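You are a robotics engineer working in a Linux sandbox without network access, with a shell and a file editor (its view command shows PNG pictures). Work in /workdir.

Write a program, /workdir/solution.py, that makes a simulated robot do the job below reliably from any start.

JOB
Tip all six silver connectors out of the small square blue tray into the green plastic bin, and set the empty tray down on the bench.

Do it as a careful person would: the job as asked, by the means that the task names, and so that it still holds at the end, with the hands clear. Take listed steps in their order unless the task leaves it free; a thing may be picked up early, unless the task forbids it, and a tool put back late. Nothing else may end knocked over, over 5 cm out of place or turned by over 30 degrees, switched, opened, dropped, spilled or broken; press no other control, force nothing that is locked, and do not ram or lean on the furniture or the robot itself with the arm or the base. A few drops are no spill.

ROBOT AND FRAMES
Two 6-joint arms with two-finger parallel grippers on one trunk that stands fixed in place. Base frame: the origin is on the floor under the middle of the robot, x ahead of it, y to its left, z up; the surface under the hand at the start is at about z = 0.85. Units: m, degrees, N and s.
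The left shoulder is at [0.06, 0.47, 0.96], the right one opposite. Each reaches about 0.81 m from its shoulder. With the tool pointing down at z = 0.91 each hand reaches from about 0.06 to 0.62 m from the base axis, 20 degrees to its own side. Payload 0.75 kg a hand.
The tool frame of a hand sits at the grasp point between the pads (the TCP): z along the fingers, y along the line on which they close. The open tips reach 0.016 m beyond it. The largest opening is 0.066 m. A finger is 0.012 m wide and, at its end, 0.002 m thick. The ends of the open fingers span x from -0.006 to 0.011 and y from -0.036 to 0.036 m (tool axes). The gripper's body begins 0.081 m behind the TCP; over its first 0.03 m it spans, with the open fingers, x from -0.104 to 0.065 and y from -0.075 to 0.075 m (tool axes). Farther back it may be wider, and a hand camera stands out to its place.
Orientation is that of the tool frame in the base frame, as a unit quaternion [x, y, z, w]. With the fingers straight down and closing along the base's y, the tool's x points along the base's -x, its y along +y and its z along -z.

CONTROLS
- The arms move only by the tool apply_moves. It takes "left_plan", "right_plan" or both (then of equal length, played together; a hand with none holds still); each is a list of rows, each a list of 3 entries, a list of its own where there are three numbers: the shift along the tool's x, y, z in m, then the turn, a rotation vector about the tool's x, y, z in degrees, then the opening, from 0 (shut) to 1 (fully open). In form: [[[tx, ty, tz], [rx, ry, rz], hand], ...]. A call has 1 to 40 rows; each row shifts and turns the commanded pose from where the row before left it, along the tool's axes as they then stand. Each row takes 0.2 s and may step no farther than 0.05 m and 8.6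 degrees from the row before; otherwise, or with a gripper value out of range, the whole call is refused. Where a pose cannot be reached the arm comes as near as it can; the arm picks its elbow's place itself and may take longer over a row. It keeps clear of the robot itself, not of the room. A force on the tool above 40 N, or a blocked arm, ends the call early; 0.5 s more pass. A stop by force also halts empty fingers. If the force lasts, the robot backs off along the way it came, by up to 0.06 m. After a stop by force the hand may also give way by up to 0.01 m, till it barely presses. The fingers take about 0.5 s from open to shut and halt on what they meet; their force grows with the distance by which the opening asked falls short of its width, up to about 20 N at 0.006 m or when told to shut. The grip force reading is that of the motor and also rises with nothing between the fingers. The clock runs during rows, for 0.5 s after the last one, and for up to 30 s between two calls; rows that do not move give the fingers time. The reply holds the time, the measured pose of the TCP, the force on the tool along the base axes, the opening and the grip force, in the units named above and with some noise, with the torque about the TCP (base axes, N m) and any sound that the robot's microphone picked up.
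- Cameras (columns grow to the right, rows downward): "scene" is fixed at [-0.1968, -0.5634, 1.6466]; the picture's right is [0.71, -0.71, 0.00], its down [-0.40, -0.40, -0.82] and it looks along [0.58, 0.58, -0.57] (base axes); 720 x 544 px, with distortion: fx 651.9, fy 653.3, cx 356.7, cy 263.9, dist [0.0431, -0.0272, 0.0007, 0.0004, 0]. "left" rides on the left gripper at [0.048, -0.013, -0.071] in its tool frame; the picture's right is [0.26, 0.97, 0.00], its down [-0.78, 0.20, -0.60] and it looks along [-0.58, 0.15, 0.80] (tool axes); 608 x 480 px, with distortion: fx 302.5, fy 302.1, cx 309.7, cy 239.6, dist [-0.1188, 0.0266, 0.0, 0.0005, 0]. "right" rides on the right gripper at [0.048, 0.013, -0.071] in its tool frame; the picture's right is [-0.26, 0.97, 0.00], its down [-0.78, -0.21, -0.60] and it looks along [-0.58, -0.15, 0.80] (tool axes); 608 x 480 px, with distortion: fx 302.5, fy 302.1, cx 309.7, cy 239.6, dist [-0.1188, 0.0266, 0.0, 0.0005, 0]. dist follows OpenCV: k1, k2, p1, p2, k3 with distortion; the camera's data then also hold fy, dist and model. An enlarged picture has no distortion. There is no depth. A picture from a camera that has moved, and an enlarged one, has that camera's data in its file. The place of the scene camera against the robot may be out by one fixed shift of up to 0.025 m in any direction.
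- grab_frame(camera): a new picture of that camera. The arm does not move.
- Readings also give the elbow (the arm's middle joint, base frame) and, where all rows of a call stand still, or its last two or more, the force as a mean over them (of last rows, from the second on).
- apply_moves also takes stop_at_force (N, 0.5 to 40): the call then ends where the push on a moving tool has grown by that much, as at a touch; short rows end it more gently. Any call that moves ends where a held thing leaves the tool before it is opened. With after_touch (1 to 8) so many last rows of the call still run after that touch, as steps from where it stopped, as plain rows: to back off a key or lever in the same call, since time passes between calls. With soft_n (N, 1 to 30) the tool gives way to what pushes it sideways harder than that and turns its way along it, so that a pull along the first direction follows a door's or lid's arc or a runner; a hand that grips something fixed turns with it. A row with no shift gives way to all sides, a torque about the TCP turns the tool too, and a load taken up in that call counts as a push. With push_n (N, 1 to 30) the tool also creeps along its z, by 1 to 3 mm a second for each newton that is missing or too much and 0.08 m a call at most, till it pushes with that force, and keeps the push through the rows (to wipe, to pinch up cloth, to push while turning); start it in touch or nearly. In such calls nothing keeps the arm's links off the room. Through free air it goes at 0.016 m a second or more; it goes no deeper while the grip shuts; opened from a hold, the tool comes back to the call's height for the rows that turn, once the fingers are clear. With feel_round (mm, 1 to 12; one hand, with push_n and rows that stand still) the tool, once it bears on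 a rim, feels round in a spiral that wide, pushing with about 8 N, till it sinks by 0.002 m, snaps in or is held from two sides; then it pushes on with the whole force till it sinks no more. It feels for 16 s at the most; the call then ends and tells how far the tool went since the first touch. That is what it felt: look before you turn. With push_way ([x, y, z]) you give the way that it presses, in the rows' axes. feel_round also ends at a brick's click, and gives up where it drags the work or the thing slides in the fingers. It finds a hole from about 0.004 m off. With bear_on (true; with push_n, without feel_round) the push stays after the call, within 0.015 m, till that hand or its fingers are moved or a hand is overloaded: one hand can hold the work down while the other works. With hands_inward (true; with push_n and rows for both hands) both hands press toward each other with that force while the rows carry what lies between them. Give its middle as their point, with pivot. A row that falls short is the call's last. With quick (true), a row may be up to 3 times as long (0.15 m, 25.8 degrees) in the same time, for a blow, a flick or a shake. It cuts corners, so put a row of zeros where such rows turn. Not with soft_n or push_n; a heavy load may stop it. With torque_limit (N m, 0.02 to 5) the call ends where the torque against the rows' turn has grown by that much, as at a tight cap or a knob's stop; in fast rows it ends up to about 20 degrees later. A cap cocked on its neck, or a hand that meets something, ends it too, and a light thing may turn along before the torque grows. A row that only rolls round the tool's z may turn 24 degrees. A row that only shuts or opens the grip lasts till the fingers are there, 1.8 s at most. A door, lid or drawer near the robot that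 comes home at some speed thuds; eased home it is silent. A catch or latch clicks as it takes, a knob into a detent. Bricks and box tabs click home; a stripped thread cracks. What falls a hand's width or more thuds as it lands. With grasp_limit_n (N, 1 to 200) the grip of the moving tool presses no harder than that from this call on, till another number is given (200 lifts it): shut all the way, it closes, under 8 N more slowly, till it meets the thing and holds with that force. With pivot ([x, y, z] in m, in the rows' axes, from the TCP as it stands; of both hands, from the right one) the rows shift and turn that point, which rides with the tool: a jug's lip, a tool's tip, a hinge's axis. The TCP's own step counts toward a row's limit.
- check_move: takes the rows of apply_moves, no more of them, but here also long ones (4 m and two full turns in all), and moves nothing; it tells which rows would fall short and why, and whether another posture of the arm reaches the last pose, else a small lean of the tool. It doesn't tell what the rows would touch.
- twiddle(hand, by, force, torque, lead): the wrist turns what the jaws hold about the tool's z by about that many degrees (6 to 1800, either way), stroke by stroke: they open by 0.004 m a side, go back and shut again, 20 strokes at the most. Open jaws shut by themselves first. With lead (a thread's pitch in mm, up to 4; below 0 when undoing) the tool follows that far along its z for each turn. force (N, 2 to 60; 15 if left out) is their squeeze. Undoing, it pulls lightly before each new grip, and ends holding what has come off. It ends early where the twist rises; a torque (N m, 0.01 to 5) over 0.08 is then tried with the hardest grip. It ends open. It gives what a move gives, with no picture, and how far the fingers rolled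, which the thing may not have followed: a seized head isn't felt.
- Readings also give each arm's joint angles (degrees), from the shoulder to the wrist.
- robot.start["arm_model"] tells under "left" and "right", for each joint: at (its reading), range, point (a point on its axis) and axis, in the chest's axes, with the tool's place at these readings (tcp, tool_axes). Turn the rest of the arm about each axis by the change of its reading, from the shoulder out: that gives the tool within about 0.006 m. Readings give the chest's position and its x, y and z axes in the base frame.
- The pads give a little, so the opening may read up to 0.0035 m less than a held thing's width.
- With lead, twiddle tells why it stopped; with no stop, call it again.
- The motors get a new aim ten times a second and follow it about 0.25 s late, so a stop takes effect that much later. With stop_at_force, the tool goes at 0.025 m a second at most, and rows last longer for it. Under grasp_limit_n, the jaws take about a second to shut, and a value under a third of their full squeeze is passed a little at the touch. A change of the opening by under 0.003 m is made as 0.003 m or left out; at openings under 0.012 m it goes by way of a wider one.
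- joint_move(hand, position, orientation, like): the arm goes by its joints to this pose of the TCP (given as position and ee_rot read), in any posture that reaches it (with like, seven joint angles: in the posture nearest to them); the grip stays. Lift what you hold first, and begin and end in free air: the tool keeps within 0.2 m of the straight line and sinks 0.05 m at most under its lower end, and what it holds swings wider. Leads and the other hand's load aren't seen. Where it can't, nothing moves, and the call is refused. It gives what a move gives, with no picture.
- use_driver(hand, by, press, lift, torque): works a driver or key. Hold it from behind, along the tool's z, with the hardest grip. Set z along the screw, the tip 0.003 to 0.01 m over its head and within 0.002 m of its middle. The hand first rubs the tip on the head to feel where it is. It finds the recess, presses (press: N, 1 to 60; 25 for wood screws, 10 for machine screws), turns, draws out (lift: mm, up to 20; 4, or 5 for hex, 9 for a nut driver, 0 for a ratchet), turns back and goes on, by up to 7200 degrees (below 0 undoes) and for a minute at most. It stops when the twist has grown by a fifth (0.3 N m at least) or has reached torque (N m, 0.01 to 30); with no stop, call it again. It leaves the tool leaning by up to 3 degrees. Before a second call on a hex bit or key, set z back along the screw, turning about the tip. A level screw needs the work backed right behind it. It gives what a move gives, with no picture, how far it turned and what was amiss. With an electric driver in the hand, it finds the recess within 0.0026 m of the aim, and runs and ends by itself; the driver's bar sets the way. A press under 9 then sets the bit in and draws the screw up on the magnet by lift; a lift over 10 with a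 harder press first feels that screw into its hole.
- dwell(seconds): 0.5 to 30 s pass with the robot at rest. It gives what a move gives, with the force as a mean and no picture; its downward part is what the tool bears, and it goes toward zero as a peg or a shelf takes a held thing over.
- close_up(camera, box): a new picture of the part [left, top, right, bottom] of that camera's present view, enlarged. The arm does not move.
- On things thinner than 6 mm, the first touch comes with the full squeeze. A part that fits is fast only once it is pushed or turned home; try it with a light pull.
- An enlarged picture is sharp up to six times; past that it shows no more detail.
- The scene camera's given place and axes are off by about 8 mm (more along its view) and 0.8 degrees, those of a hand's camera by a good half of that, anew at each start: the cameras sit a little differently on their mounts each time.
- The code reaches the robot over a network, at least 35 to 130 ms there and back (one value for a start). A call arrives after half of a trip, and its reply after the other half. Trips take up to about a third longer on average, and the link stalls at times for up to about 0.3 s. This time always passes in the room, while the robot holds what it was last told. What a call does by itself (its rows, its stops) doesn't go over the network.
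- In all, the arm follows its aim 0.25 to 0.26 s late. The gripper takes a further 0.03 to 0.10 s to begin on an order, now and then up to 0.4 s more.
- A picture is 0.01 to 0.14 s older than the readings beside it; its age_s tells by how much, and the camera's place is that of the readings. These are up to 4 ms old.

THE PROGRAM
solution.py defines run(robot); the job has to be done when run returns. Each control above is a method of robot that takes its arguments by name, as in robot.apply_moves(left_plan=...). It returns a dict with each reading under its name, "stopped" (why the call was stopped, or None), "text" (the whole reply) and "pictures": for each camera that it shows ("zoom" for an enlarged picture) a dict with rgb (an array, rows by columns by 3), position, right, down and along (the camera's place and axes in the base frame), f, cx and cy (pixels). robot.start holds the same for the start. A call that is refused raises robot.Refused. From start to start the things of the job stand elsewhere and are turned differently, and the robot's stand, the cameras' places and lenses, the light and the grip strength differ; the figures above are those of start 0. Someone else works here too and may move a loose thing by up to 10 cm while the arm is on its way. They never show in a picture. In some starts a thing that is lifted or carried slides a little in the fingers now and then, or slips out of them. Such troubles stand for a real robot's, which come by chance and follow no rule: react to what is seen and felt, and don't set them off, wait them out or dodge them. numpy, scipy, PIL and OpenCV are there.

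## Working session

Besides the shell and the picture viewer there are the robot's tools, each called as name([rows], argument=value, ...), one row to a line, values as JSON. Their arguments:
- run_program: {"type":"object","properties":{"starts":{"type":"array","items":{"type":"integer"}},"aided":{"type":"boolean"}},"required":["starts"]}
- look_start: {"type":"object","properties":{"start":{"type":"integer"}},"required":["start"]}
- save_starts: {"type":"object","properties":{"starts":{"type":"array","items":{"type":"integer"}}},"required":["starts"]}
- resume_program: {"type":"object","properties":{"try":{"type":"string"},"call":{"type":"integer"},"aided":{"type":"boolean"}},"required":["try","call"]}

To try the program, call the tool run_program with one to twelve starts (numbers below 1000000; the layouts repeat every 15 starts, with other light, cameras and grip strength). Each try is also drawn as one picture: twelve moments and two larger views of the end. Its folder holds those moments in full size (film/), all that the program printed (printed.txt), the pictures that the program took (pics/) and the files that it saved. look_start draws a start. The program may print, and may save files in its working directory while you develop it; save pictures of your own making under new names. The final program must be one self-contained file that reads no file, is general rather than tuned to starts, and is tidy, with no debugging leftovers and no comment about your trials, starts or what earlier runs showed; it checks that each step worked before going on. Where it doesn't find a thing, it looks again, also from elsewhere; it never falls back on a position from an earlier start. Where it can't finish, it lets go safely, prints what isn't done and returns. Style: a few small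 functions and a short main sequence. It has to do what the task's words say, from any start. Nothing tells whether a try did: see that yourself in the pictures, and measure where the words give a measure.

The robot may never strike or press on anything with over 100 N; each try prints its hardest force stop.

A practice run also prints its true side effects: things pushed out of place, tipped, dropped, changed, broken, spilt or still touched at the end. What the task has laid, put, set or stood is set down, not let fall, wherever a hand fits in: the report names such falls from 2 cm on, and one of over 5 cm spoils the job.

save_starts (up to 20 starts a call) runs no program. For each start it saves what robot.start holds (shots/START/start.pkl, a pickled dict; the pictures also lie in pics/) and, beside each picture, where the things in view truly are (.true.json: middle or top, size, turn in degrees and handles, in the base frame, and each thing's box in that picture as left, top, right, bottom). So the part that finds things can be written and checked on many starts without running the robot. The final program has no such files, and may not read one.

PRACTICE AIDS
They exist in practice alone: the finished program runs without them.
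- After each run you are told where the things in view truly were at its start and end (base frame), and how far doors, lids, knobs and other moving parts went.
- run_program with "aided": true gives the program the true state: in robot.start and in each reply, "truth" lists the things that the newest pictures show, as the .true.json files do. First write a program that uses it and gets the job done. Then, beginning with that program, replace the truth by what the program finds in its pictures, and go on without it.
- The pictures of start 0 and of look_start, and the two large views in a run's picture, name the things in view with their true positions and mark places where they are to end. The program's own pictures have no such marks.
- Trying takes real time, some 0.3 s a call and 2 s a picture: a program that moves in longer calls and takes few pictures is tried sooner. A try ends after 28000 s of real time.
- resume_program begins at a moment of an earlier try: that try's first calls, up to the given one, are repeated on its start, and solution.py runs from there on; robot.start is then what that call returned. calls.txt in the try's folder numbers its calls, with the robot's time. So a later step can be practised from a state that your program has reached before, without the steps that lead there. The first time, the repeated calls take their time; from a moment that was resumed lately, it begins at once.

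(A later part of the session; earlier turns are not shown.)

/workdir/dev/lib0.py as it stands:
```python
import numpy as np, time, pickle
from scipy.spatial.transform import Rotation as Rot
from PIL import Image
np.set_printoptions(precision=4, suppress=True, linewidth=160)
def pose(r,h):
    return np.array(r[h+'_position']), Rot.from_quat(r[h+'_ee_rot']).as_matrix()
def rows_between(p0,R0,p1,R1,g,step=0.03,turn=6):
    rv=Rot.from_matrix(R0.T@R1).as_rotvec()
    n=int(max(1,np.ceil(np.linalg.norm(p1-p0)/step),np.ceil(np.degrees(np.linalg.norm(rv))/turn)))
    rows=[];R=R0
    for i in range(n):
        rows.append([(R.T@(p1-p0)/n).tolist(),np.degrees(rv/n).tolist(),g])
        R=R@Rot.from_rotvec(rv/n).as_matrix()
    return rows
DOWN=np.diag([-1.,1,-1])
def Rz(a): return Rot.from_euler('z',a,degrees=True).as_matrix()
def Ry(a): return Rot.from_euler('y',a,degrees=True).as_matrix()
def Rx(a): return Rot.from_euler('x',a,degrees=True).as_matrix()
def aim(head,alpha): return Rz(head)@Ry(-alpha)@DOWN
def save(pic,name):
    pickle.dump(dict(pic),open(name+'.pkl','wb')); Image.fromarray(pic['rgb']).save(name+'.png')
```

run_program(starts=[5])

```text
start 5: the program ran to its end; ended at 53 s after 34 calls; force stops 0; side effects: none; picture: runs/004_start5/film.png
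truly, at the start (base frame, m): screws tray middle [0.4, -0.1, 0.858], turned -180.0 degrees; returns bin middle [0.362, 0.12, 0.905], turned 7.0 degrees; camera connector middle [0.425, -0.078, 0.867], turned -180.0 degrees; camera connector middle [0.4, -0.078, 0.867], turned -180.0 degrees; camera connector middle [0.375, -0.078, 0.867], turned -180.0 degrees; camera connector middle [0.425, -0.122, 0.867], turned -180.0 degrees; camera connector middle [0.4, -0.122, 0.867], turned -180.0 degrees; camera connector middle [0.375, -0.122, 0.867], turned -180.0 degrees; charger box middle [0.565, 0.445, 0.91], turned -86.0 degrees; solid state drive box middle [0.557, -0.405, 0.861], turned 0.0 degrees; hub box middle [0.565, -0.565, 0.865], turned -90.0 degrees; battery box middle [0.565, 0.335, 0.877], turned -96.0 degrees; mouse box middle [0.57, 0.595, 0.875], turned 0.0 degrees; scan station power switch middle [0.643, -0.415, 0.892], turned to 50.0 degrees (shut 0.0, open 50.0)
truly, at the end (base frame, m): screws tray middle [0.4, -0.1, 0.858], turned -180.0 degrees; returns bin middle [0.362, 0.12, 0.905], turned 7.0 degrees; camera connector middle [0.425, -0.078, 0.867], turned -180.0 degrees; camera connector middle [0.4, -0.078, 0.867], turned -180.0 degrees; camera connector middle [0.375, -0.078, 0.867], turned -180.0 degrees; camera connector middle [0.425, -0.122, 0.867], turned -180.0 degrees; camera connector middle [0.4, -0.122, 0.867], turned -180.0 degrees; camera connector middle [0.375, -0.122, 0.867], turned -180.0 degrees; memory box middle [0.55, -0.175, 0.859], turned -90.0 degrees; adapter box middle [0.565, 0.025, 0.899], turned 0.0 degrees; solid state drive box middle [0.557, -0.405, 0.861], turned 0.0 degrees; order carton first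 long flap middle [0.687, 0.01, 1.007], turned to 100.6 degrees (shut 0.0, open 105.0); scan station power switch middle [0.643, -0.415, 0.892], turned to 50.0 degrees (shut 0.0, open 50.0); charger box middle [0.565, 0.445, 0.91], turned -86.0 degrees; order carton second end flap middle [0.78, -0.114, 1.001], turned to 109.5 degrees (shut 0.0, open 105.0); battery box middle [0.565, 0.335, 0.877], turned -96.0 degrees
truly, parts that move: scan station power switch turns from 0 (shut) to 50 (open) degrees: 50 at the start, 50 to 50 on the way, 50 at the end; order carton first long flap turns from 0 (shut) to 105 (open) degrees: 100.6 at the start, 100.6 to 100.6 on the way, 100.6 at the end; order carton second end flap turns from 0 (shut) to 105 (open) degrees: 109.5 at the start, 109.5 to 109.5 on the way, 109.5 at the end
1.7  5.3] [-0.1 -0.6 -0.6] None [0.8, 2.0, 5.5]
dwell t 6.2 err [ 2.4 -1.8  3.4] [-0.3 -0.6 -0.5] None [0.1, -0.4, 6.1]
dwell t 7.8 err [ 2.1 -1.9  3. ] [-0.3 -0.5 -0.5] None [-1.1, 0.4, 5.5]
dwell t 9.4 err [ 2.  -1.8  2.5] [-0.4 -0.5 -0.5] None [0.0, 0.6, 5.2]
up t 10.6 err [  0.5  -1.8 -15.7] [-2.2  0.6 -0.2] None [1.1, 0.3, -9.2]
dwell t 12.3 err [  0.4  -1.3 -14.5] [-2.1  0.6 -0.4] None [2.2, 1.2, -8.1]
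dwell t 13.9 err [  0.7  -1.1 -13.6] [-2.   0.6 -0.3] None [3.4, 2.7, -7.7]
dwell t 15.5 err [  0.4  -0.9 -13.2] [-2.   0.5 -0.3] None [3.5, 1.9, -8.0]
dwell t 17.1 err [  0.6  -0.7 -12.5] [-1.9  0.5 -0.4] None [2.3, 2.5, -6.9]
down still t 19.3 err [2.4 0.2 2.8] [-0.3 -0.6 -0.4] None [-1.3, 0.3, 6.1]
up still t 21.5 err [  0.2  -1.  -15. ] [-2.1  0.6 -0.2] None [1.1, 0.2, -9.7]
again t 22.9 err [  0.4  -0.9 -14.4] [-2.   0.6 -0.3] None [3.5, 1.3, -8.9]
again t 24.4 err [  0.3  -0.7 -13.8] [-2.   0.5 -0.2] None [2.5, 2.8, -8.1]
again t 25.8 err [  0.3  -0.6 -13.3] [-1.9  0.5 -0.3] None [2.6, 2.8, -6.9]
down slow t 29.2 err [ 2.  -0.3  5. ] [-0.2 -0.6 -0.4] None [-0.4, 1.0, 6.2]
up slow t 32.6 err [  0.4  -0.8 -16.2] [-2.1  0.7 -0.1] None [1.6, 1.2, -9.1]
down t 33.6 err [2.4 0.2 5.2] [-0.2 -0.6 -0.5] None [0.2, 1.3, 6.3]
[0, 3, 0] t 34.8 err [ 1.6 -1.7  0.7] [-0.6 -0.3 -0.3] None [-3.2, -6.4, 2.5]
[0, 3, 0] t 36.0 err [ 1.6 -2.5 -0.2] [-0.5 -0.3 -0.2] None [-4.7, -11.5, 1.7]
[0, -3, 0] t 37.3 err [ 1.6  0.5 -0.3] [-0.5 -0.3 -0.2] None [1.9, 3.6, 2.8]
[0, -3, 0] t 38.5 err [ 0.9  0.5 -2.9] [-1.  -0.2 -0.3] None [1.6, 7.1, 1.2]
[0, -3, 0] t 39.7 err [ 1.5  0.  -5.8] [-1.3 -0.1 -0.2] None [3.3, 9.4, -0.8]
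[3, 0, 0] t 40.9 err [ 0.1 -1.3 -5.8] [-1.2  0.1 -0.4] None [0.9, 3.8, -0.2]
[3, 0, 0] t 42.1 err [-0.1 -3.1 -6.2] [-1.1  0.1 -0.5] None [-4.1, -3.7, -0.6]
[-3, 0, 0] t 43.3 err [ 2.1 -2.3 -5.6] [-1.2  0.1 -0.4] None [1.7, 1.1, -1.5]
[-3, 0, 0] t 44.5 err [ 2.5 -0.2 -5.8] [-1.1  0.1 -0.1] None [6.6, 7.8, -2.2]
[0, 0, 3] t 45.8 err [ 1.7 -0.9 -9.2] [-1.2  0.3 -0.3] None [5.2, 5.7, -4.5]
[0, 0, 3] t 47.0 err [  1.1  -1.7 -12.8] [-1.8  0.5 -0.1] None [3.7, 2.9, -7.2]
[0, 0, 3] t 48.2 err [  0.7  -2.7 -14.8] [-2.1  0.7 -0.2] None [2.3, 2.4, -8.8]
[0, 0, 3] t 49.4 err [  0.2  -2.9 -15.9] [-2.1  0.7 -0.2] None [2.2, 0.3, -9.2]
[0, 0, -3] t 50.7 err [  0.5  -2.6 -12.4] [-2.1  0.6 -0.2] None [1.0, 1.0, -5.2]
[0, 0, -3] t 52.0 err [ 1.5 -2.1 -8.1] [-1.6  0.2 -0.4] None [1.8, 5.3, -2.0]
[0, 0, -3] t 53.2 err [ 1.9 -1.1 -4.5] [-1.2 -0.1 -0.3] None [3.8, 5.8, -0.6]
```

```bash
cd /workdir; cat runs/004_start5/printed.txt
```

```text
far t 3.0 err [-1.2 -4.3 -1.3] [-0.8  0.4 -0.1] None [-5.8, -11.1, -2.6]
down t 4.6 err [ 2.4 -1.7  5.3] [-0.1 -0.6 -0.6] None [0.8, 2.0, 5.5]
dwell t 6.2 err [ 2.4 -1.8  3.4] [-0.3 -0.6 -0.5] None [0.1, -0.4, 6.1]
dwell t 7.8 err [ 2.1 -1.9  3. ] [-0.3 -0.5 -0.5] None [-1.1, 0.4, 5.5]
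dwell t 9.4 err [ 2.  -1.8  2.5] [-0.4 -0.5 -0.5] None [0.0, 0.6, 5.2]
up t 10.6 err [  0.5  -1.8 -15.7] [-2.2  0.6 -0.2] None [1.1, 0.3, -9.2]
dwell t 12.3 err [  0.4  -1.3 -14.5] [-2.1  0.6 -0.4] None [2.2, 1.2, -8.1]
dwell t 13.9 err [  0.7  -1.1 -13.6] [-2.   0.6 -0.3] None [3.4, 2.7, -7.7]
dwell t 15.5 err [  0.4  -0.9 -13.2] [-2.   0.5 -0.3] None [3.5, 1.9, -8.0]
dwell t 17.1 err [  0.6  -0.7 -12.5] [-1.9  0.5 -0.4] None [2.3, 2.5, -6.9]
down still t 19.3 err [2.4 0.2 2.8] [-0.3 -0.6 -0.4] None [-1.3, 0.3, 6.1]
up still t 21.5 err [  0.2  -1.  -15. ] [-2.1  0.6 -0.2] None [1.1, 0.2, -9.7]
again t 22.9 err [  0.4  -0.9 -14.4] [-2.   0.6 -0.3] None [3.5, 1.3, -8.9]
again t 24.4 err [  0.3  -0.7 -13.8] [-2.   0.5 -0.2] None [2.5, 2.8, -8.1]
again t 25.8 err [  0.3  -0.6 -13.3] [-1.9  0.5 -0.3] None [2.6, 2.8, -6.9]
down slow t 29.2 err [ 2.  -0.3  5. ] [-0.2 -0.6 -0.4] None [-0.4, 1.0, 6.2]
up slow t 32.6 err [  0.4  -0.8 -16.2] [-2.1  0.7 -0.1] None [1.6, 1.2, -9.1]
down t 33.6 err [2.4 0.2 5.2] [-0.2 -0.6 -0.5] None [0.2, 1.3, 6.3]
[0, 3, 0] t 34.8 err [ 1.6 -1.7  0.7] [-0.6 -0.3 -0.3] None [-3.2, -6.4, 2.5]
[0, 3, 0] t 36.0 err [ 1.6 -2.5 -0.2] [-0.5 -0.3 -0.2] None [-4.7, -11.5, 1.7]
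[0, -3, 0] t 37.3 err [ 1.6  0.5 -0.3] [-0.5 -0.3 -0.2] None [1.9, 3.6, 2.8]
[0, -3, 0] t 38.5 err [ 0.9  0.5 -2.9] [-1.  -0.2 -0.3] None [1.6, 7.1, 1.2]
[0, -3, 0] t 39.7 err [ 1.5  0.  -5.8] [-1.3 -0.1 -0.2] None [3.3, 9.4, -0.8]
[3, 0, 0] t 40.9 err [ 0.1 -1.3 -5.8] [-1.2  0.1 -0.4] None [0.9, 3.8, -0.2]
[3, 0, 0] t 42.1 err [-0.1 -3.1 -6.2] [-1.1  0.1 -0.5] None [-4.1, -3.7, -0.6]
[-3, 0, 0] t 43.3 err [ 2.1 -2.3 -5.6] [-1.2  0.1 -0.4] None [1.7, 1.1, -1.5]
[-3, 0, 0] t 44.5 err [ 2.5 -0.2 -5.8] [-1.1  0.1 -0.1] None [6.6, 7.8, -2.2]
[0, 0, 3] t 45.8 err [ 1.7 -0.9 -9.2] [-1.2  0.3 -0.3] None [5.2, 5.7, -4.5]
[0, 0, 3] t 47.0 err [  1.1  -1.7 -12.8] [-1.8  0.5 -0.1] None [3.7, 2.9, -7.2]
[0, 0, 3] t 48.2 err [  0.7  -2.7 -14.8] [-2.1  0.7 -0.2] None [2.3, 2.4, -8.8]
[0, 0, 3] t 49.4 err [  0.2  -2.9 -15.9] [-2.1  0.7 -0.2] None [2.2, 0.3, -9.2]
[0, 0, -3] t 50.7 err [  0.5  -2.6 -12.4] [-2.1  0.6 -0.2] None [1.0, 1.0, -5.2]
[0, 0, -3] t 52.0 err [ 1.5 -2.1 -8.1] [-1.6  0.2 -0.4] None [1.8, 5.3, -2.0]
[0, 0, -3] t 53.2 err [ 1.9 -1.1 -4.5] [-1.2 -0.1 -0.3] None [3.8, 5.8, -0.6]
```

```bash
cd /workdir; cat dev/lib0.py > solution.py; cat >> solution.py <<'EOF'
AL=50
def run(robot):
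    st={'r':robot.start}
    def truth(n): return [t for t in st['r']['truth'] if t['name']==n]
    def rows(poses,g,h='right'):
        p,R=pose(st['r'],h); out=[]
        for (p1,R1,step,turn) in poses:
            out+=rows_between(p,R,np.array(p1),R1,g,step,turn); p,R=np.array(p1),R1
        return out
    def play(poses,g,tag,h='right',still=0,**k):
        rs=rows(poses,g,h)+[[[0,0,0],[0,0,0],g]]*still
        for i in range(0,len(rs),40):
            r=st['r']=robot.apply_moves(**{h+'_plan':rs[i:i+40]},**k)
        pm,Rm=pose(r,h); p,R=poses[-1][:2]
        t=truth('screws tray')
        print(tag,'err',((pm-p)*1000).round(1),np.degrees(Rot.from_matrix(Rm@R.T).as_rotvec()).round(1),r['stopped'],np.round(r[h+'_joint angles']),r[h+'_opening'],r[h+'_grip_force'],[(x['centre'],x['yaw'],x['tilt']) for x in t],[k for k in r if 'sound' in k])
    def go(p,R,g,tag,h='right',step=0.03,turn=6,**k): play([(p,R,step,turn)],g,tag,h,**k)
    def shot(c,name):
        z=robot.grab_frame(camera=c); p=z['pictures'][c]
        Image.fromarray(p['rgb']).save(name+'.png'); pickle.dump((dict(p),{k:v for k,v in z.items() if k!='pictures'},{k:v for k,v in st['r'].items() if k!='pictures'}),open(name+'.pkl','wb'))
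    c=np.array(truth('screws tray')[0]['centre']); b=np.array(truth('returns bin')[0]['centre'])
    c[2]=0.85
    G=aim(0,AL); TIP=np.array([0.008,0,0.016])
    grip=np.array([0.004,-0.0533,0.0075])
    T=lambda P:(np.asarray(P,float)-grip)@G+TIP
    R=G; p=c+grip-R@TIP
    go(c+[-0.10,-0.05,0.17],aim(0,10),0.25,'look'); shot('right','a0')
    go(p+[-0.09,0,0.09],R,0.25,'pre'); shot('right','a1')
    go(p+[-0.03,0,0.035],R,0.25,'pre2'); shot('right','a2')
    go(p+[0,0,0.02],R,0.25,'pre3'); shot('right','a3')
    go(p+[0,0,0.00],R,0.25,'down',step=0.01); shot('right','a4')
    go(p+[0,0,-0.02],R,0.25,'touch',step=0.004,stop_at_force=4); print(st['r']['text'][-700:-130]); shot('right','a5')
    p0,R0=pose(st['r'],'right')
    go(p0,R0,0,'shut',still=3); shot('right','a6')
    go(p0+[0,0,0.05],R,0,'lift',step=0.01); shot('right','a7')
    go(p0+[0,0,0.15],R,0,'lift2',step=0.02); shot('right','a8')
    rad=np.degrees(np.arctan2(b[1]+0.47,b[0]-0.06))
    g=np.linspace(-.055,.055,3)
    HAND=np.array([[0.065,0.013,-0.084]]+[[x,y,z] for x in(-0.025,0.025) for y in(-.075,.075) for z in(-.073,-.105)]+[[x,y,z] for x,z in((-0.09,-.09),(-.108,-.118),(-.07,-.137)) for y in(-.024,.024)]+[[x,y,z] for x in(-.035,.035) for y in(-.035,.035) for z in(-.15,-.22)])
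    pts=np.vstack([T([[u,v,n] for u in g for v in g for n in(0,.016)]),HAND]); lip=T([0.035,0.045,0.016])
    def pp(rho,e):
        R=aim(rad-25,90-e)@Rz(-rho)
        z=0.985-((pts-lip)@R.T)[:,2].min()
        return np.array([b[0],b[1],z])-R@lip,R
    go(*pp(0,40),0,'over'); shot('right','b0'); shot('scene','s0')
    seq=[(30,38),(60,33),(90,22),(110,10),(128,-5),(140,-10)]
    last=(0,40)
    for i,s in enumerate(seq):
        play([pp(*(np.array(last)*(1-f)+np.array(s)*f))+(0.02,4) for f in (1/3,2/3,1)],0,f'pour{s}'); last=s
        print('   ',[(x['centre'],x['tilt']) for x in truth('camera connector')])
        shot('right',f'b{i+1}'); shot('scene',f's{i+1}')
    play([pp(*s)+(0.03,7) for s in seq[::-1]+[(0,40)]],0,'back')
    go(p0+[0,0,0.15],R,0,'return')
    go(p0+[0,0,0.02],R,0,'lower'); shot('right','c0')
    go(p0+[0,0,-0.01],R,0,'set',step=0.004,stop_at_force=4); shot('right','c1')
    p1,R1=pose(st['r'],'right')
    go(p1,R1,0.25,'open',still=2)
    go(p1+[0,0,0.06],R1,0.25,'up',step=0.01)
    go(p1+[-0.05,-0.15,0.25],aim(0,0),0.25,'away')
EOF
```

```text
(no output)
```

run_program(starts=[5], aided=true)

```text
start 5: the program ran to its end; ended at 54 s after 48 calls; force stops 0; side effects: none; picture: runs/005_start5/film.png
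truly, at the start (base frame, m): screws tray middle [0.4, -0.1, 0.858], turned -180.0 degrees; returns bin middle [0.362, 0.12, 0.905], turned 7.0 degrees; camera connector middle [0.425, -0.078, 0.867], turned -180.0 degrees; camera connector middle [0.4, -0.078, 0.867], turned -180.0 degrees; camera connector middle [0.375, -0.078, 0.867], turned -180.0 degrees; camera connector middle [0.425, -0.122, 0.867], turned -180.0 degrees; camera connector middle [0.4, -0.122, 0.867], turned -180.0 degrees; camera connector middle [0.375, -0.122, 0.867], turned -180.0 degrees; charger box middle [0.565, 0.445, 0.91], turned -86.0 degrees; solid state drive box middle [0.557, -0.405, 0.861], turned 0.0 degrees; hub box middle [0.565, -0.565, 0.865], turned -90.0 degrees; battery box middle [0.565, 0.335, 0.877], turned -96.0 degrees; mouse box middle [0.57, 0.595, 0.875], turned 0.0 degrees; scan station power switch middle [0.643, -0.415, 0.892], turned to 50.0 degrees (shut 0.0, open 50.0)
truly, at the end (base frame, m): screws tray middle [0.403, -0.103, 0.858], turned 177.0 degrees; returns bin middle [0.361, 0.12, 0.905], turned 7.0 degrees; camera connector middle [0.342, 0.202, 0.86], turned 143.0 degrees; camera connector middle [0.343, 0.178, 0.86], turned 93.0 degrees; camera connector middle [0.366, 0.099, 0.86], turned -58.0 degrees; camera connector middle [0.337, 0.084, 0.86], turned -151.0 degrees; camera connector middle [0.287, 0.188, 0.86], turned -23.0 degrees; charger box middle [0.565, 0.445, 0.91], turned -86.0 degrees; solid state drive box middle [0.557, -0.405, 0.861], turned 0.0 degrees; memory box middle [0.55, -0.175, 0.859], turned -90.0 degrees; battery box middle [0.565, 0.335, 0.877], turned -96.0 degrees; mouse box middle [0.57, 0.595, 0.875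], turned 0.0 degrees; scan station power switch middle [0.643, -0.415, 0.892], turned to 50.0 degrees (shut 0.0, open 50.0); hub box middle [0.565, -0.565, 0.865], turned -90.0 degrees
truly, parts that move: scan station power switch turns from 0 (shut) to 50 (open) degrees: 50 at the start, 50 to 50 on the way, 50 at the end; order carton first long flap turns from 0 (shut) to 105 (open) degrees: 100.6 at the start, 100.6 to 100.6 on the way, 100.6 at the end; order carton second end flap turns from 0 (shut) to 105 (open) degrees: 109.5 at the start, 109.5 to 109.5 on the way, 109.5 at the end; parcel scale power switch turns from 0 (shut) to 50 (open) degrees: 50 at the start, 50 to 50 on the way, 50 at the end; parcel scale tare key slides from 0 (shut) to 4 (open) mm: -0 at the start, -0 to -0 on the way, -0 at the end; order carton first end flap turns from 0 (shut) to 105 (open) degrees: 109.6 at the start, 109.6 to 109.6 on the way, 109.6 at the end
, 0.085, 1.019], 45), ([0.341, 0.061, 1.021], 45), ([0.366, 0.11, 1.026], 45), ([0.357, 0.096, 1.023], 45), ([0.352, 0.06, 1.031], 45)]
pour(90, 22) err [1.8 0.1 3.8] [ 0.3 -0.  -0.5] None [ 70.  29.   0.  63. -55.  37. -28.] 0.002 33.0 [([0.377, 0.092, 1.06], -98.0, 73)] []
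    [([0.358, 0.114, 1.014], 73), ([0.354, 0.086, 1.021], 73), ([0.352, 0.068, 1.026], 73), ([0.36, 0.128, 1.01], 73), ([0.356, 0.1, 1.018], 73), ([0.357, 0.079, 1.034], 73)]
pour(110, 10) err [-0.3  3.2 -7.2] [-0.6  0.4  0.4] None [ 75.  29.   0.  73. -88.  36. -15.] 0.002 33.1 [([0.359, 0.1, 1.048], -99.0, 95)] []
    [([0.356, 0.113, 0.995], 95), ([0.352, 0.086, 1.005], 95), ([0.349, 0.069, 1.012], 95), ([0.358, 0.127, 0.99], 95), ([0.354, 0.1, 1.001], 95), ([0.35, 0.082, 1.019], 96)]
pour(128, -5) err [-0.4 -2.3  9.5] [ 0.7 -0.4  0.2] None [  80.   31.    0.   81. -119.   50.   -2.] 0.002 33.2 [([0.342, 0.098, 1.056], -108.0, 119)] []
    [([0.342, 0.202, 0.86], 96), ([0.343, 0.178, 0.86], 90), ([0.363, 0.038, 0.86], 97), ([0.366, 0.099, 0.86], 97), ([0.337, 0.084, 0.86], 97), ([0.287, 0.188, 0.86], 97)]
pour(140, -10) err [ 0.2 -0.7 -5.8] [-0.2  0.2 -0.1] None [  82.   34.    0.   78. -122.   54.  -13.] 0.002 33.1 [([0.333, 0.105, 1.068], -114.0, 130)] []
    [([0.342, 0.202, 0.86], 96), ([0.343, 0.178, 0.86], 90), ([0.366, 0.099, 0.86], 97), ([0.337, 0.084, 0.86], 97), ([0.287, 0.188, 0.86], 97)]
back err [  1.9   1.3 -18. ] [-2.1  0.3 -0.1] None [ 62.  22.   0.  85. -37.  32.  48.] 0.002 34.0 [([0.365, 0.061, 0.982], -143.0, 1)] []
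return err [-1.3  2.3  4.5] [1.1 0.1 0.5] None [ 60.   5.   0. 104. -54.  54.  86.] 0.002 32.8 [([0.4, -0.098, 1.014], 179.0, 3)] []
lower err [ 2.2 -0.3 15.3] [ 1.7 -0.9 -0.9] None [ 60.  17.   0. 114. -72.  44. 114.] 0.002 32.5 [([0.405, -0.102, 0.896], 177.0, 3)] []
set err [ 1.  -1.5 37.6] [ 0.7 -0.3 -0.6] stopped in row 3 (right hand): the force on the tool changed by as much as was asked; the commanded pose now lies on the row's line, as far along as the tool got [ 60.  18.   0. 114. -72.  44. 114.] 0.002 33.1 [([0.404, -0.103, 0.887], 177.0, 2)] []
open err [0.1 0.1 0.2] [-0.2 -0.1  0.2] None [ 60.  18.   0. 114. -72.  44. 114.] 0.0159 0.0 [([0.403, -0.103, 0.858], 177.0, 0)] []
up err [-1.5 -0.9 -8.2] [-1.3  0.6  0.1] None [ 60.  12.   0. 111. -63.  48. 100.] 0.0159 0.1 [([0.403, -0.103, 0.858], 177.0, 0)] []
away err [-3.  -6.   8.6] [ 2.1 -1.3  0. ] None [ 29.  -4.   0.  76.   1. 106.  29.] 0.0159 0.0 [([0.403, -0.103, 0.858], 177.0, 0)] []
```

```bash
cd /workdir; cat runs/005_start5/printed.txt; cat > dev/mont.py <<'EOF'
import sys,cv2,numpy as np
out,cols,w=sys.argv[1],int(sys.argv[2]),int(sys.argv[3]); h=int(w*480/608)
ims=[]
for f in sys.argv[4:]:
    im=cv2.resize(cv2.imread(f),(w,h),interpolation=cv2.INTER_AREA); cv2.putText(im,'/'.join(f.split('/')[-3:])[-34:-4],(3,h-5),0,0.45,(0,255,255),1); ims.append(im)
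while len(ims)%cols: ims.append(np.zeros_like(ims[0]))
cv2.imwrite(out,np.vstack([np.hstack(ims[i:i+cols]) for i in range(0,len(ims),cols)]))
EOF
d=runs/005_start5; python3 dev/mont.py dev/a.png 5 380 $d/a?.png $d/b?.png $d/s[246].png $d/c1.png
```

```text
look err [-0.5 -3.9 -0.5] [-0.8  0.  -0.2] None [57.  4.  0. 93. -9. 78. 59.] 0.0167 0.0 [([0.4, -0.1, 0.858], -180.0, 0)] []
pre err [2.8 4.3 3.4] [ 0.7 -0.2 -0.1] None [ 73.   4.   0. 118. -60.  58. 108.] 0.0167 0.1 [([0.4, -0.1, 0.858], -180.0, 0)] []
pre2 err [-2.8 -2.  -2. ] [-0.6 -0.2  0.1] None [ 64.  14.   0. 119. -70.  48. 115.] 0.0167 0.1 [([0.4, -0.1, 0.858], -180.0, 0)] []
pre3 err [-0.4 -0.1 -1.2] [-0.2 -0.1  0.1] None [ 60.  18.   0. 116. -73.  44. 115.] 0.0167 0.1 [([0.4, -0.1, 0.858], -180.0, 0)] []
down err [2.6 3.1 3.4] [ 0.4 -0.2 -0.1] None [ 60.  20.   0. 115. -76.  43. 119.] 0.0167 0.0 [([0.4, -0.1, 0.858], -180.0, 0)] []
touch err [ 3.5  3.2 18.3] [ 0.  -0.4  0. ] stopped in row 4 (right hand): the force on the tool changed by as much as was asked; the commanded pose now lies on the row's line, as far along as the tool got [ 60.  21.   0. 116. -77.  43. 120.] 0.0167 0.1 [([0.4, -0.1, 0.858], -180.0, 0)] []
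0.0, 90.8, 0.1, 108.9, -0.3]
left_elbow: [0.0169, 0.4701, 1.2629]
right_position: [0.4004, -0.1501, 0.8722]
right_ee_rot: [0.0, 0.905, 0.0, 0.426]
right_force: [0.6, 0.6, -1.6]
right_wrist_torque: [0.03, -0.09, 0.04]
right_opening: 0.0167
right_grip_force: 0.1
right_joint angles: [59.7, 21.2, 0.0, 115.5, -76.9, 43.0, 119.9]
right_elbow: [0.1431, -0.328, 1.218]
right joints allow a turn about the tool's z of: [50.0, -290.0]
chest position: [-0.0001, -0.0001, 0.96]
chest axes: [[1.0, 0.0, 0.0001], [0.0, 1.0, 0.0], [-0.0001, 0.0, 1.0]]
stopped in row 4 (right hand): 
shut err [-0.4 -0.1  0.4] [-0.7  0.3  0.6] None [ 60.  21.   0. 115. -76.  43. 118.] 0.0021 32.8 [([0.401, -0.103, 0.858], 179.0, 0)] []
lift err [ -3.7  -4.8 -15.9] [-1.2  1.7 -0.3] None [ 60.  16.   0. 114. -67.  45. 107.] 0.002 33.3 [([0.398, -0.106, 0.892], 178.0, 2)] []
lift2 err [ 0.7 -0.2  0.2] [-0.3 -0.1 -0.2] None [ 60.   6.   0. 104. -54.  55.  87.] 0.002 32.6 [([0.402, -0.101, 1.008], 179.0, 1)] []
over err [ 0.7 -4.7 20.4] [ 1.2 -1.1 -0.4] None [ 62.  18.   0.  86. -37.  32.  48.] 0.002 33.3 [([0.364, 0.055, 1.022], -144.0, 4)] []
pour(30, 38) err [-1.6  2.9 -0.1] [0.4 0.1 0.5] None [ 61.  24.   0.  72. -30.  37.   9.] 0.002 33.2 [([0.377, 0.067, 1.024], -123.0, 21)] []
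    [([0.367, 0.103, 1.023], 21), ([0.353, 0.082, 1.023], 21), ([0.339, 0.061, 1.022], 21), ([0.401, 0.081, 1.038], 21), ([0.387, 0.06, 1.038], 21), ([0.374, 0.039, 1.038], 21)]
pour(60, 33) err [ 0.5  0.2 -0.4] [ 0.3 -0.   0.1] None [ 64.  28.   0.  62. -34.  41. -18.] 0.002 32.9 [([0.386, 0.078, 1.044], -107.0, 45)] []
    [([0.356, 0.109, 1.017], 45), ([0.348, 0.085, 1.019], 45), ([0.341, 0.061, 1.021], 45), ([0.366, 0.11, 1.026], 45), ([0.357, 0.096, 1.023], 45), ([0.352, 0.06, 1.031], 45)]
pour(90, 22) err [1.8 0.1 3.8] [ 0.3 -0.  -0.5] None [ 70.  29.   0.  63. -55.  37. -28.] 0.002 33.0 [([0.377, 0.092, 1.06], -98.0, 73)] []
    [([0.358, 0.114, 1.014], 73), ([0.354, 0.086, 1.021], 73), ([0.352, 0.068, 1.026], 73), ([0.36, 0.128, 1.01], 73), ([0.356, 0.1, 1.018], 73), ([0.357, 0.079, 1.034], 73)]
pour(110, 10) err [-0.3  3.2 -7.2] [-0.6  0.4  0.4] None [ 75.  29.   0.  73. -88.  36. -15.] 0.002 33.1 [([0.359, 0.1, 1.048], -99.0, 95)] []
    [([0.356, 0.113, 0.995], 95), ([0.352, 0.086, 1.005], 95), ([0.349, 0.069, 1.012], 95), ([0.358, 0.127, 0.99], 95), ([0.354, 0.1, 1.001], 95), ([0.35, 0.082, 1.019], 96)]
pour(128, -5) err [-0.4 -2.3  9.5] [ 0.7 -0.4  0.2] None [  80.   31.    0.   81. -119.   50.   -2.] 0.002 33.2 [([0.342, 0.098, 1.056], -108.0, 119)] []
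    [([0.342, 0.202, 0.86], 96), ([0.343, 0.178, 0.86], 90), ([0.363, 0.038, 0.86], 97), ([0.366, 0.099, 0.86], 97), ([0.337, 0.084, 0.86], 97), ([0.287, 0.188, 0.86], 97)]
pour(140, -10) err [ 0.2 -0.7 -5.8] [-0.2  0.2 -0.1] None [  82.   34.    0.   78. -122.   54.  -13.] 0.002 33.1 [([0.333, 0.105, 1.068], -114.0, 130)] []
    [([0.342, 0.202, 0.86], 96), ([0.343, 0.178, 0.86], 90), ([0.366, 0.099, 0.86], 97), ([0.337, 0.084, 0.86], 97), ([0.287, 0.188, 0.86], 97)]
back err [  1.9   1.3 -18. ] [-2.1  0.3 -0.1] None [ 62.  22.   0.  85. -37.  32.  48.] 0.002 34.0 [([0.365, 0.061, 0.982], -143.0, 1)] []
return err [-1.3  2.3  4.5] [1.1 0.1 0.5] None [ 60.   5.   0. 104. -54.  54.  86.] 0.002 32.8 [([0.4, -0.098, 1.014], 179.0, 3)] []
lower err [ 2.2 -0.3 15.3] [ 1.7 -0.9 -0.9] None [ 60.  17.   0. 114. -72.  44. 114.] 0.002 32.5 [([0.405, -0.102, 0.896], 177.0, 3)] []
set err [ 1.  -1.5 37.6] [ 0.7 -0.3 -0.6] stopped in row 3 (right hand): the force on the tool changed by as much as was asked; the commanded pose now lies on the row's line, as far along as the tool got [ 60.  18.   0. 114. -72.  44. 114.] 0.002 33.1 [([0.404, -0.103, 0.887], 177.0, 2)] []
open err [0.1 0.1 0.2] [-0.2 -0.1  0.2] None [ 60.  18.   0. 114. -72.  44. 114.] 0.0159 0.0 [([0.403, -0.103, 0.858], 177.0, 0)] []
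up err [-1.5 -0.9 -8.2] [-1.3  0.6  0.1] None [ 60.  12.   0. 111. -63.  48. 100.] 0.0159 0.1 [([0.403, -0.103, 0.858], 177.0, 0)] []
away err [-3.  -6.   8.6] [ 2.1 -1.3  0. ] None [ 29.  -4.   0.  76.   1. 106.  29.] 0.0159 0.0 [([0.403, -0.103, 0.858], 177.0, 0)] []
```

View /workdir/dev/a.png

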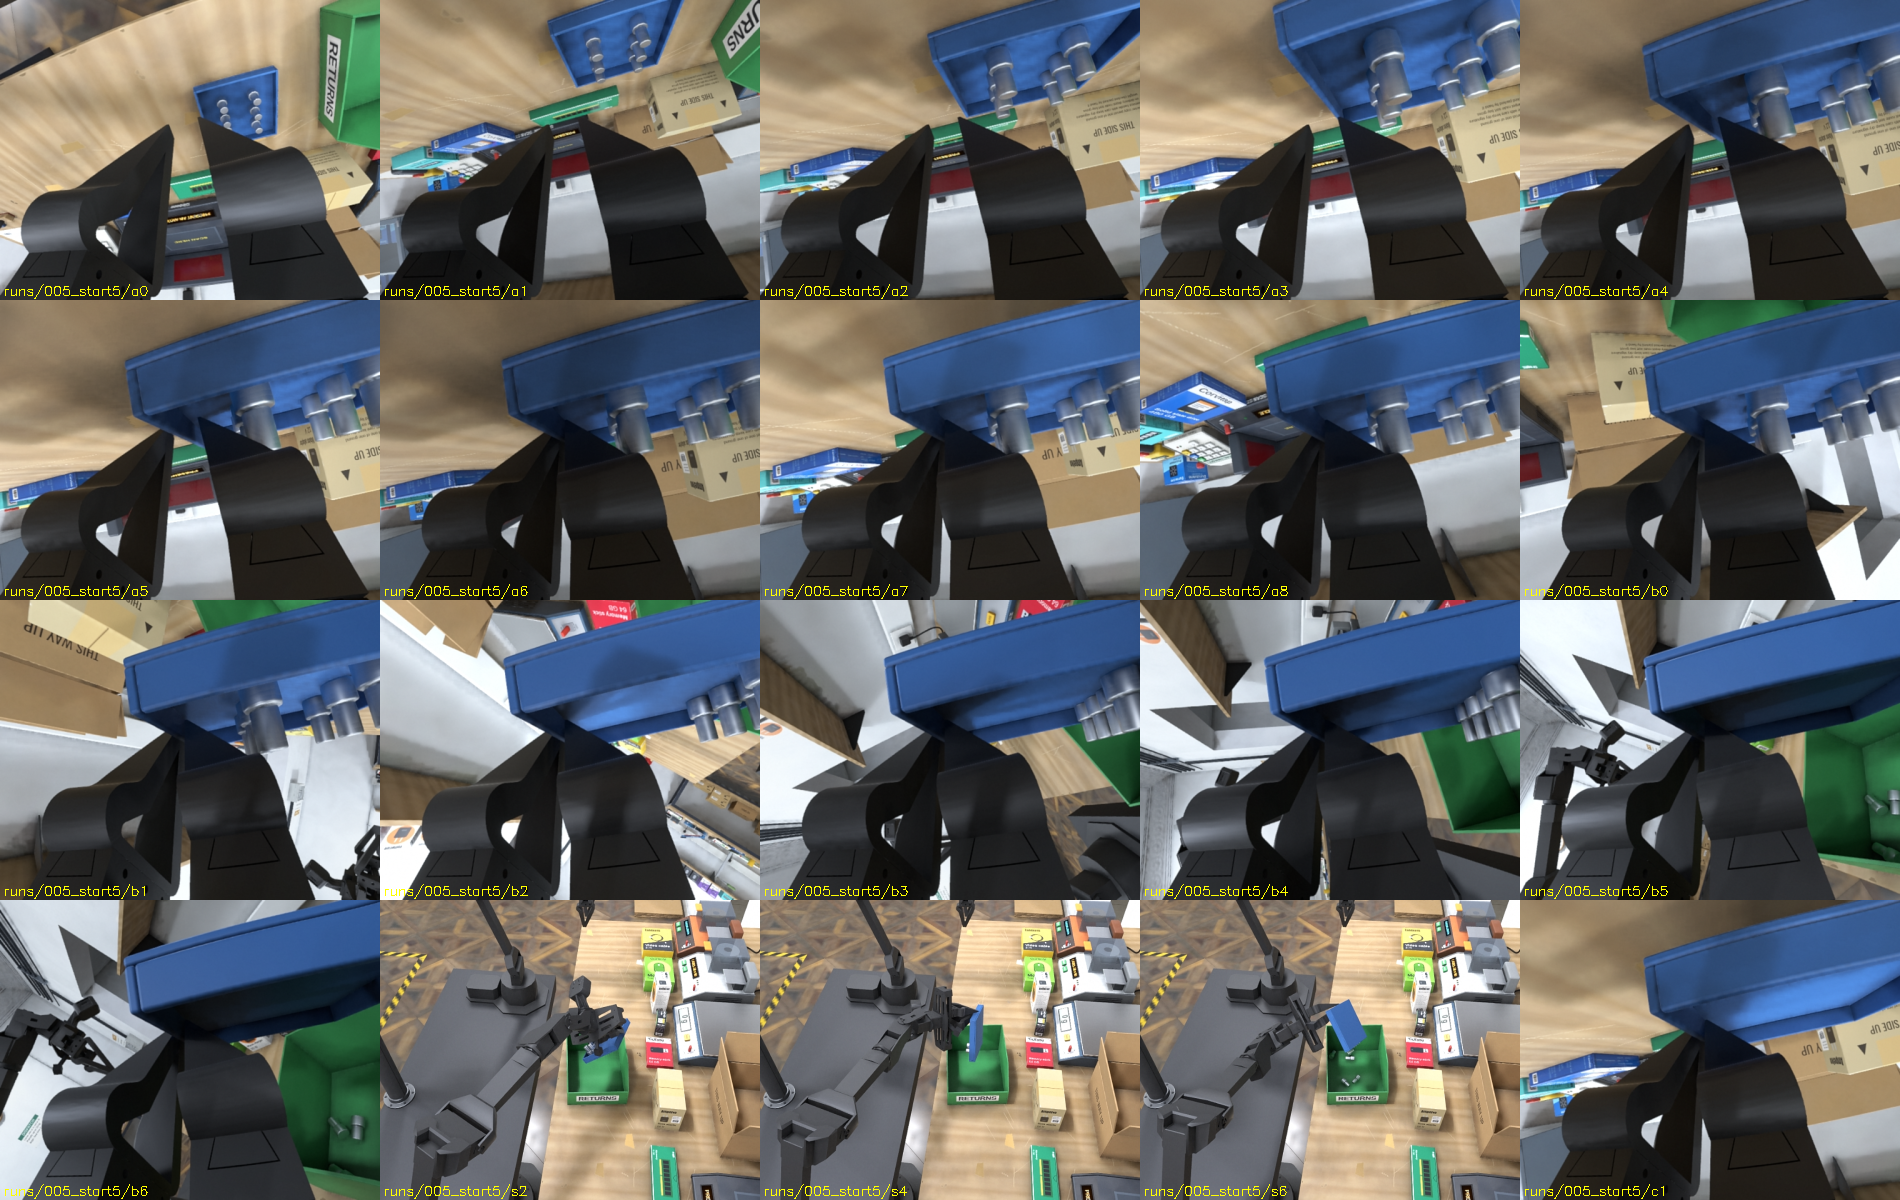

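```bash
cd /workdir; cat dev/lib0.py > solution.py; cat >> solution.py <<'EOF'
AL=50
def run(robot):
    st={'r':robot.start}; log=open('log.txt','w')
    def truth(n): return [t for t in st['r']['truth'] if t['name']==n]
    def rows(poses,g,h='right'):
        p,R=pose(st['r'],h); out=[]
        for (p1,R1,step,turn) in poses:
            out+=rows_between(p,R,np.array(p1),R1,g,step,turn); p,R=np.array(p1),R1
        return out
    def play(poses,g,tag,h='right',still=0,**k):
        rs=rows(poses,g,h)+[[[0,0,0],[0,0,0],g]]*still
        for i in range(0,len(rs),40):
            r=st['r']=robot.apply_moves(**{h+'_plan':rs[i:i+40]},**k)
        pm,Rm=pose(r,h); p,R=poses[-1][:2]
        t=truth('screws tray'); pr,Rr=pose(r,'right')
        print(tag,r['time'],'err',((pm-p)*1000).round(0),r['stopped'],r['right_opening'],[(x['centre'],x['yaw'],x['tilt'],((x['centre']-pr)@Rr@G.T*1000).round(0).tolist()) for x in t],[(x['centre'][:2],x['yaw']) for x in truth('returns bin')],[(k,r[k]) for k in r if 'sound' in k or 'hear' in k],file=log,flush=True)
    def go(p,R,g,tag,h='right',step=0.03,turn=6,**k): play([(p,R,step,turn)],g,tag,h,**k)
    def shot(c,name):
        z=robot.grab_frame(camera=c); p=z['pictures'][c]
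        pickle.dump((dict(p),{k:v for k,v in z.items() if k!='pictures'},{k:v for k,v in st['r'].items() if k!='pictures'}),open(name+'.pkl','wb'))
        st['r']=dict(st['r'],truth=z['truth'])
    G=aim(0,AL); TIP=np.array([0.008,0,0.016])
    grip=np.array([0.004,-0.0533,0.0075])
    T=lambda P:(np.asarray(P,float)-grip)@G+TIP
    def tray():
        t=truth('screws tray')[0]; c=np.array(t['centre']); c[2]=0.85; y=(t['yaw']+45)%90-45
        R=Rz(y)@G
        return c,c+Rz(y)@grip-R@TIP,R
    def binp(): return np.array(truth('returns bin')[0]['centre'])
    c,p,R=tray()
    go(c+[-0.06,-0.05,0.22],aim(0,5),1,'look'); shot('right','a0'); c,p,R=tray()
    go(p+[-0.09,0,0.09],R,0.3,'pre'); shot('right','a1'); c,p,R=tray()
    go(p+[-0.03,0,0.035],R,0.3,'pre2'); shot('right','a2'); c,p,R=tray()
    go(p+[0,0,0.02],R,0.3,'pre3'); shot('right','a3'); c,p,R=tray()
    go(p+[0,0,-0.009],R,0.3,'down',step=0.008); shot('right','a4')
    p0,R0=pose(st['r'],'right')
    go(p0,R0,0,'shut',still=3)
    go(p0+[0,0,0.04],R,0,'lift',step=0.01); shot('right','a5')
    b=binp()
    go([b[0],b[1]+0.2,1.2],aim(-90,15),1,'left',h='left',step=0.04,turn=8); shot('left','l0')
    go(p0+[0,0,0.15],R,0,'lift2',step=0.02)
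    b=binp()
    rad=np.degrees(np.arctan2(b[1]+0.47,b[0]-0.06))
    g=np.linspace(-.055,.055,3)
    HAND=np.array([[0.065,0.013,-0.084]]+[[x,y,z] for x in(-0.025,0.025) for y in(-.075,.075) for z in(-.073,-.105)]+[[x,y,z] for x,z in((-0.09,-.09),(-.108,-.118),(-.07,-.137)) for y in(-.024,.024)]+[[x,y,z] for x in(-.035,.035) for y in(-.035,.035) for z in(-.15,-.22)])
    pts=np.vstack([T([[u,v,n] for u in g for v in g for n in(0,.016)]),HAND]); lip=T([0.02,0.05,0.016])
    def pp(rho,e):
        R=aim(rad-25,90-e)@Rz(-rho)
        z=0.985-((pts-lip)@R.T)[:,2].min()
        return np.array([b[0],b[1],z])-R@lip,R
    go(*pp(0,40),0,'over'); shot('left','l1'); b=binp()
    seq=[(30,38),(60,33),(90,22),(110,10),(116,5),(122,0),(128,-5),(140,-10)]
    last=(0,40)
    for i,s in enumerate(seq):
        play([pp(*(np.array(last)*(1-f)+np.array(s)*f))+(0.02,4) for f in (1/3,2/3,1)],0,f'pour{s}'); last=s
        print('   ',sorted([x['centre'][2] for x in truth('camera connector')]),file=log)
    play([pp(*s)+(0.03,7) for s in seq[::-1]+[(0,40)]],0,'back'); shot('left','l2')
    go(p0+[0,0,0.15],R,0,'return')
    go(p0+[0,0,0.03],R,0,'lower'); shot('right','c0')
    go(p0+[0,0,-0.008],R,0,'set',step=0.008)
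    p1,R1=pose(st['r'],'right')
    go(p1,R1,0.25,'open',still=2)
    go(p1+[0,0,0.06],R1,0.25,'up',step=0.01)
    go(c+[-0.06,-0.05,0.22],aim(0,5),1,'away'); shot('right','c1')
    go([b[0],b[1]+0.03,1.15],aim(-90,-10),1,'left',h='left',step=0.04,turn=8); shot('left','l3')
    print('   ',[(Rz(-truth('returns bin')[0]['yaw'])@(x['centre']-binp())).round(3).tolist() for x in truth('camera connector')],file=log,flush=True)
EOF
```

```text
(no output)
```

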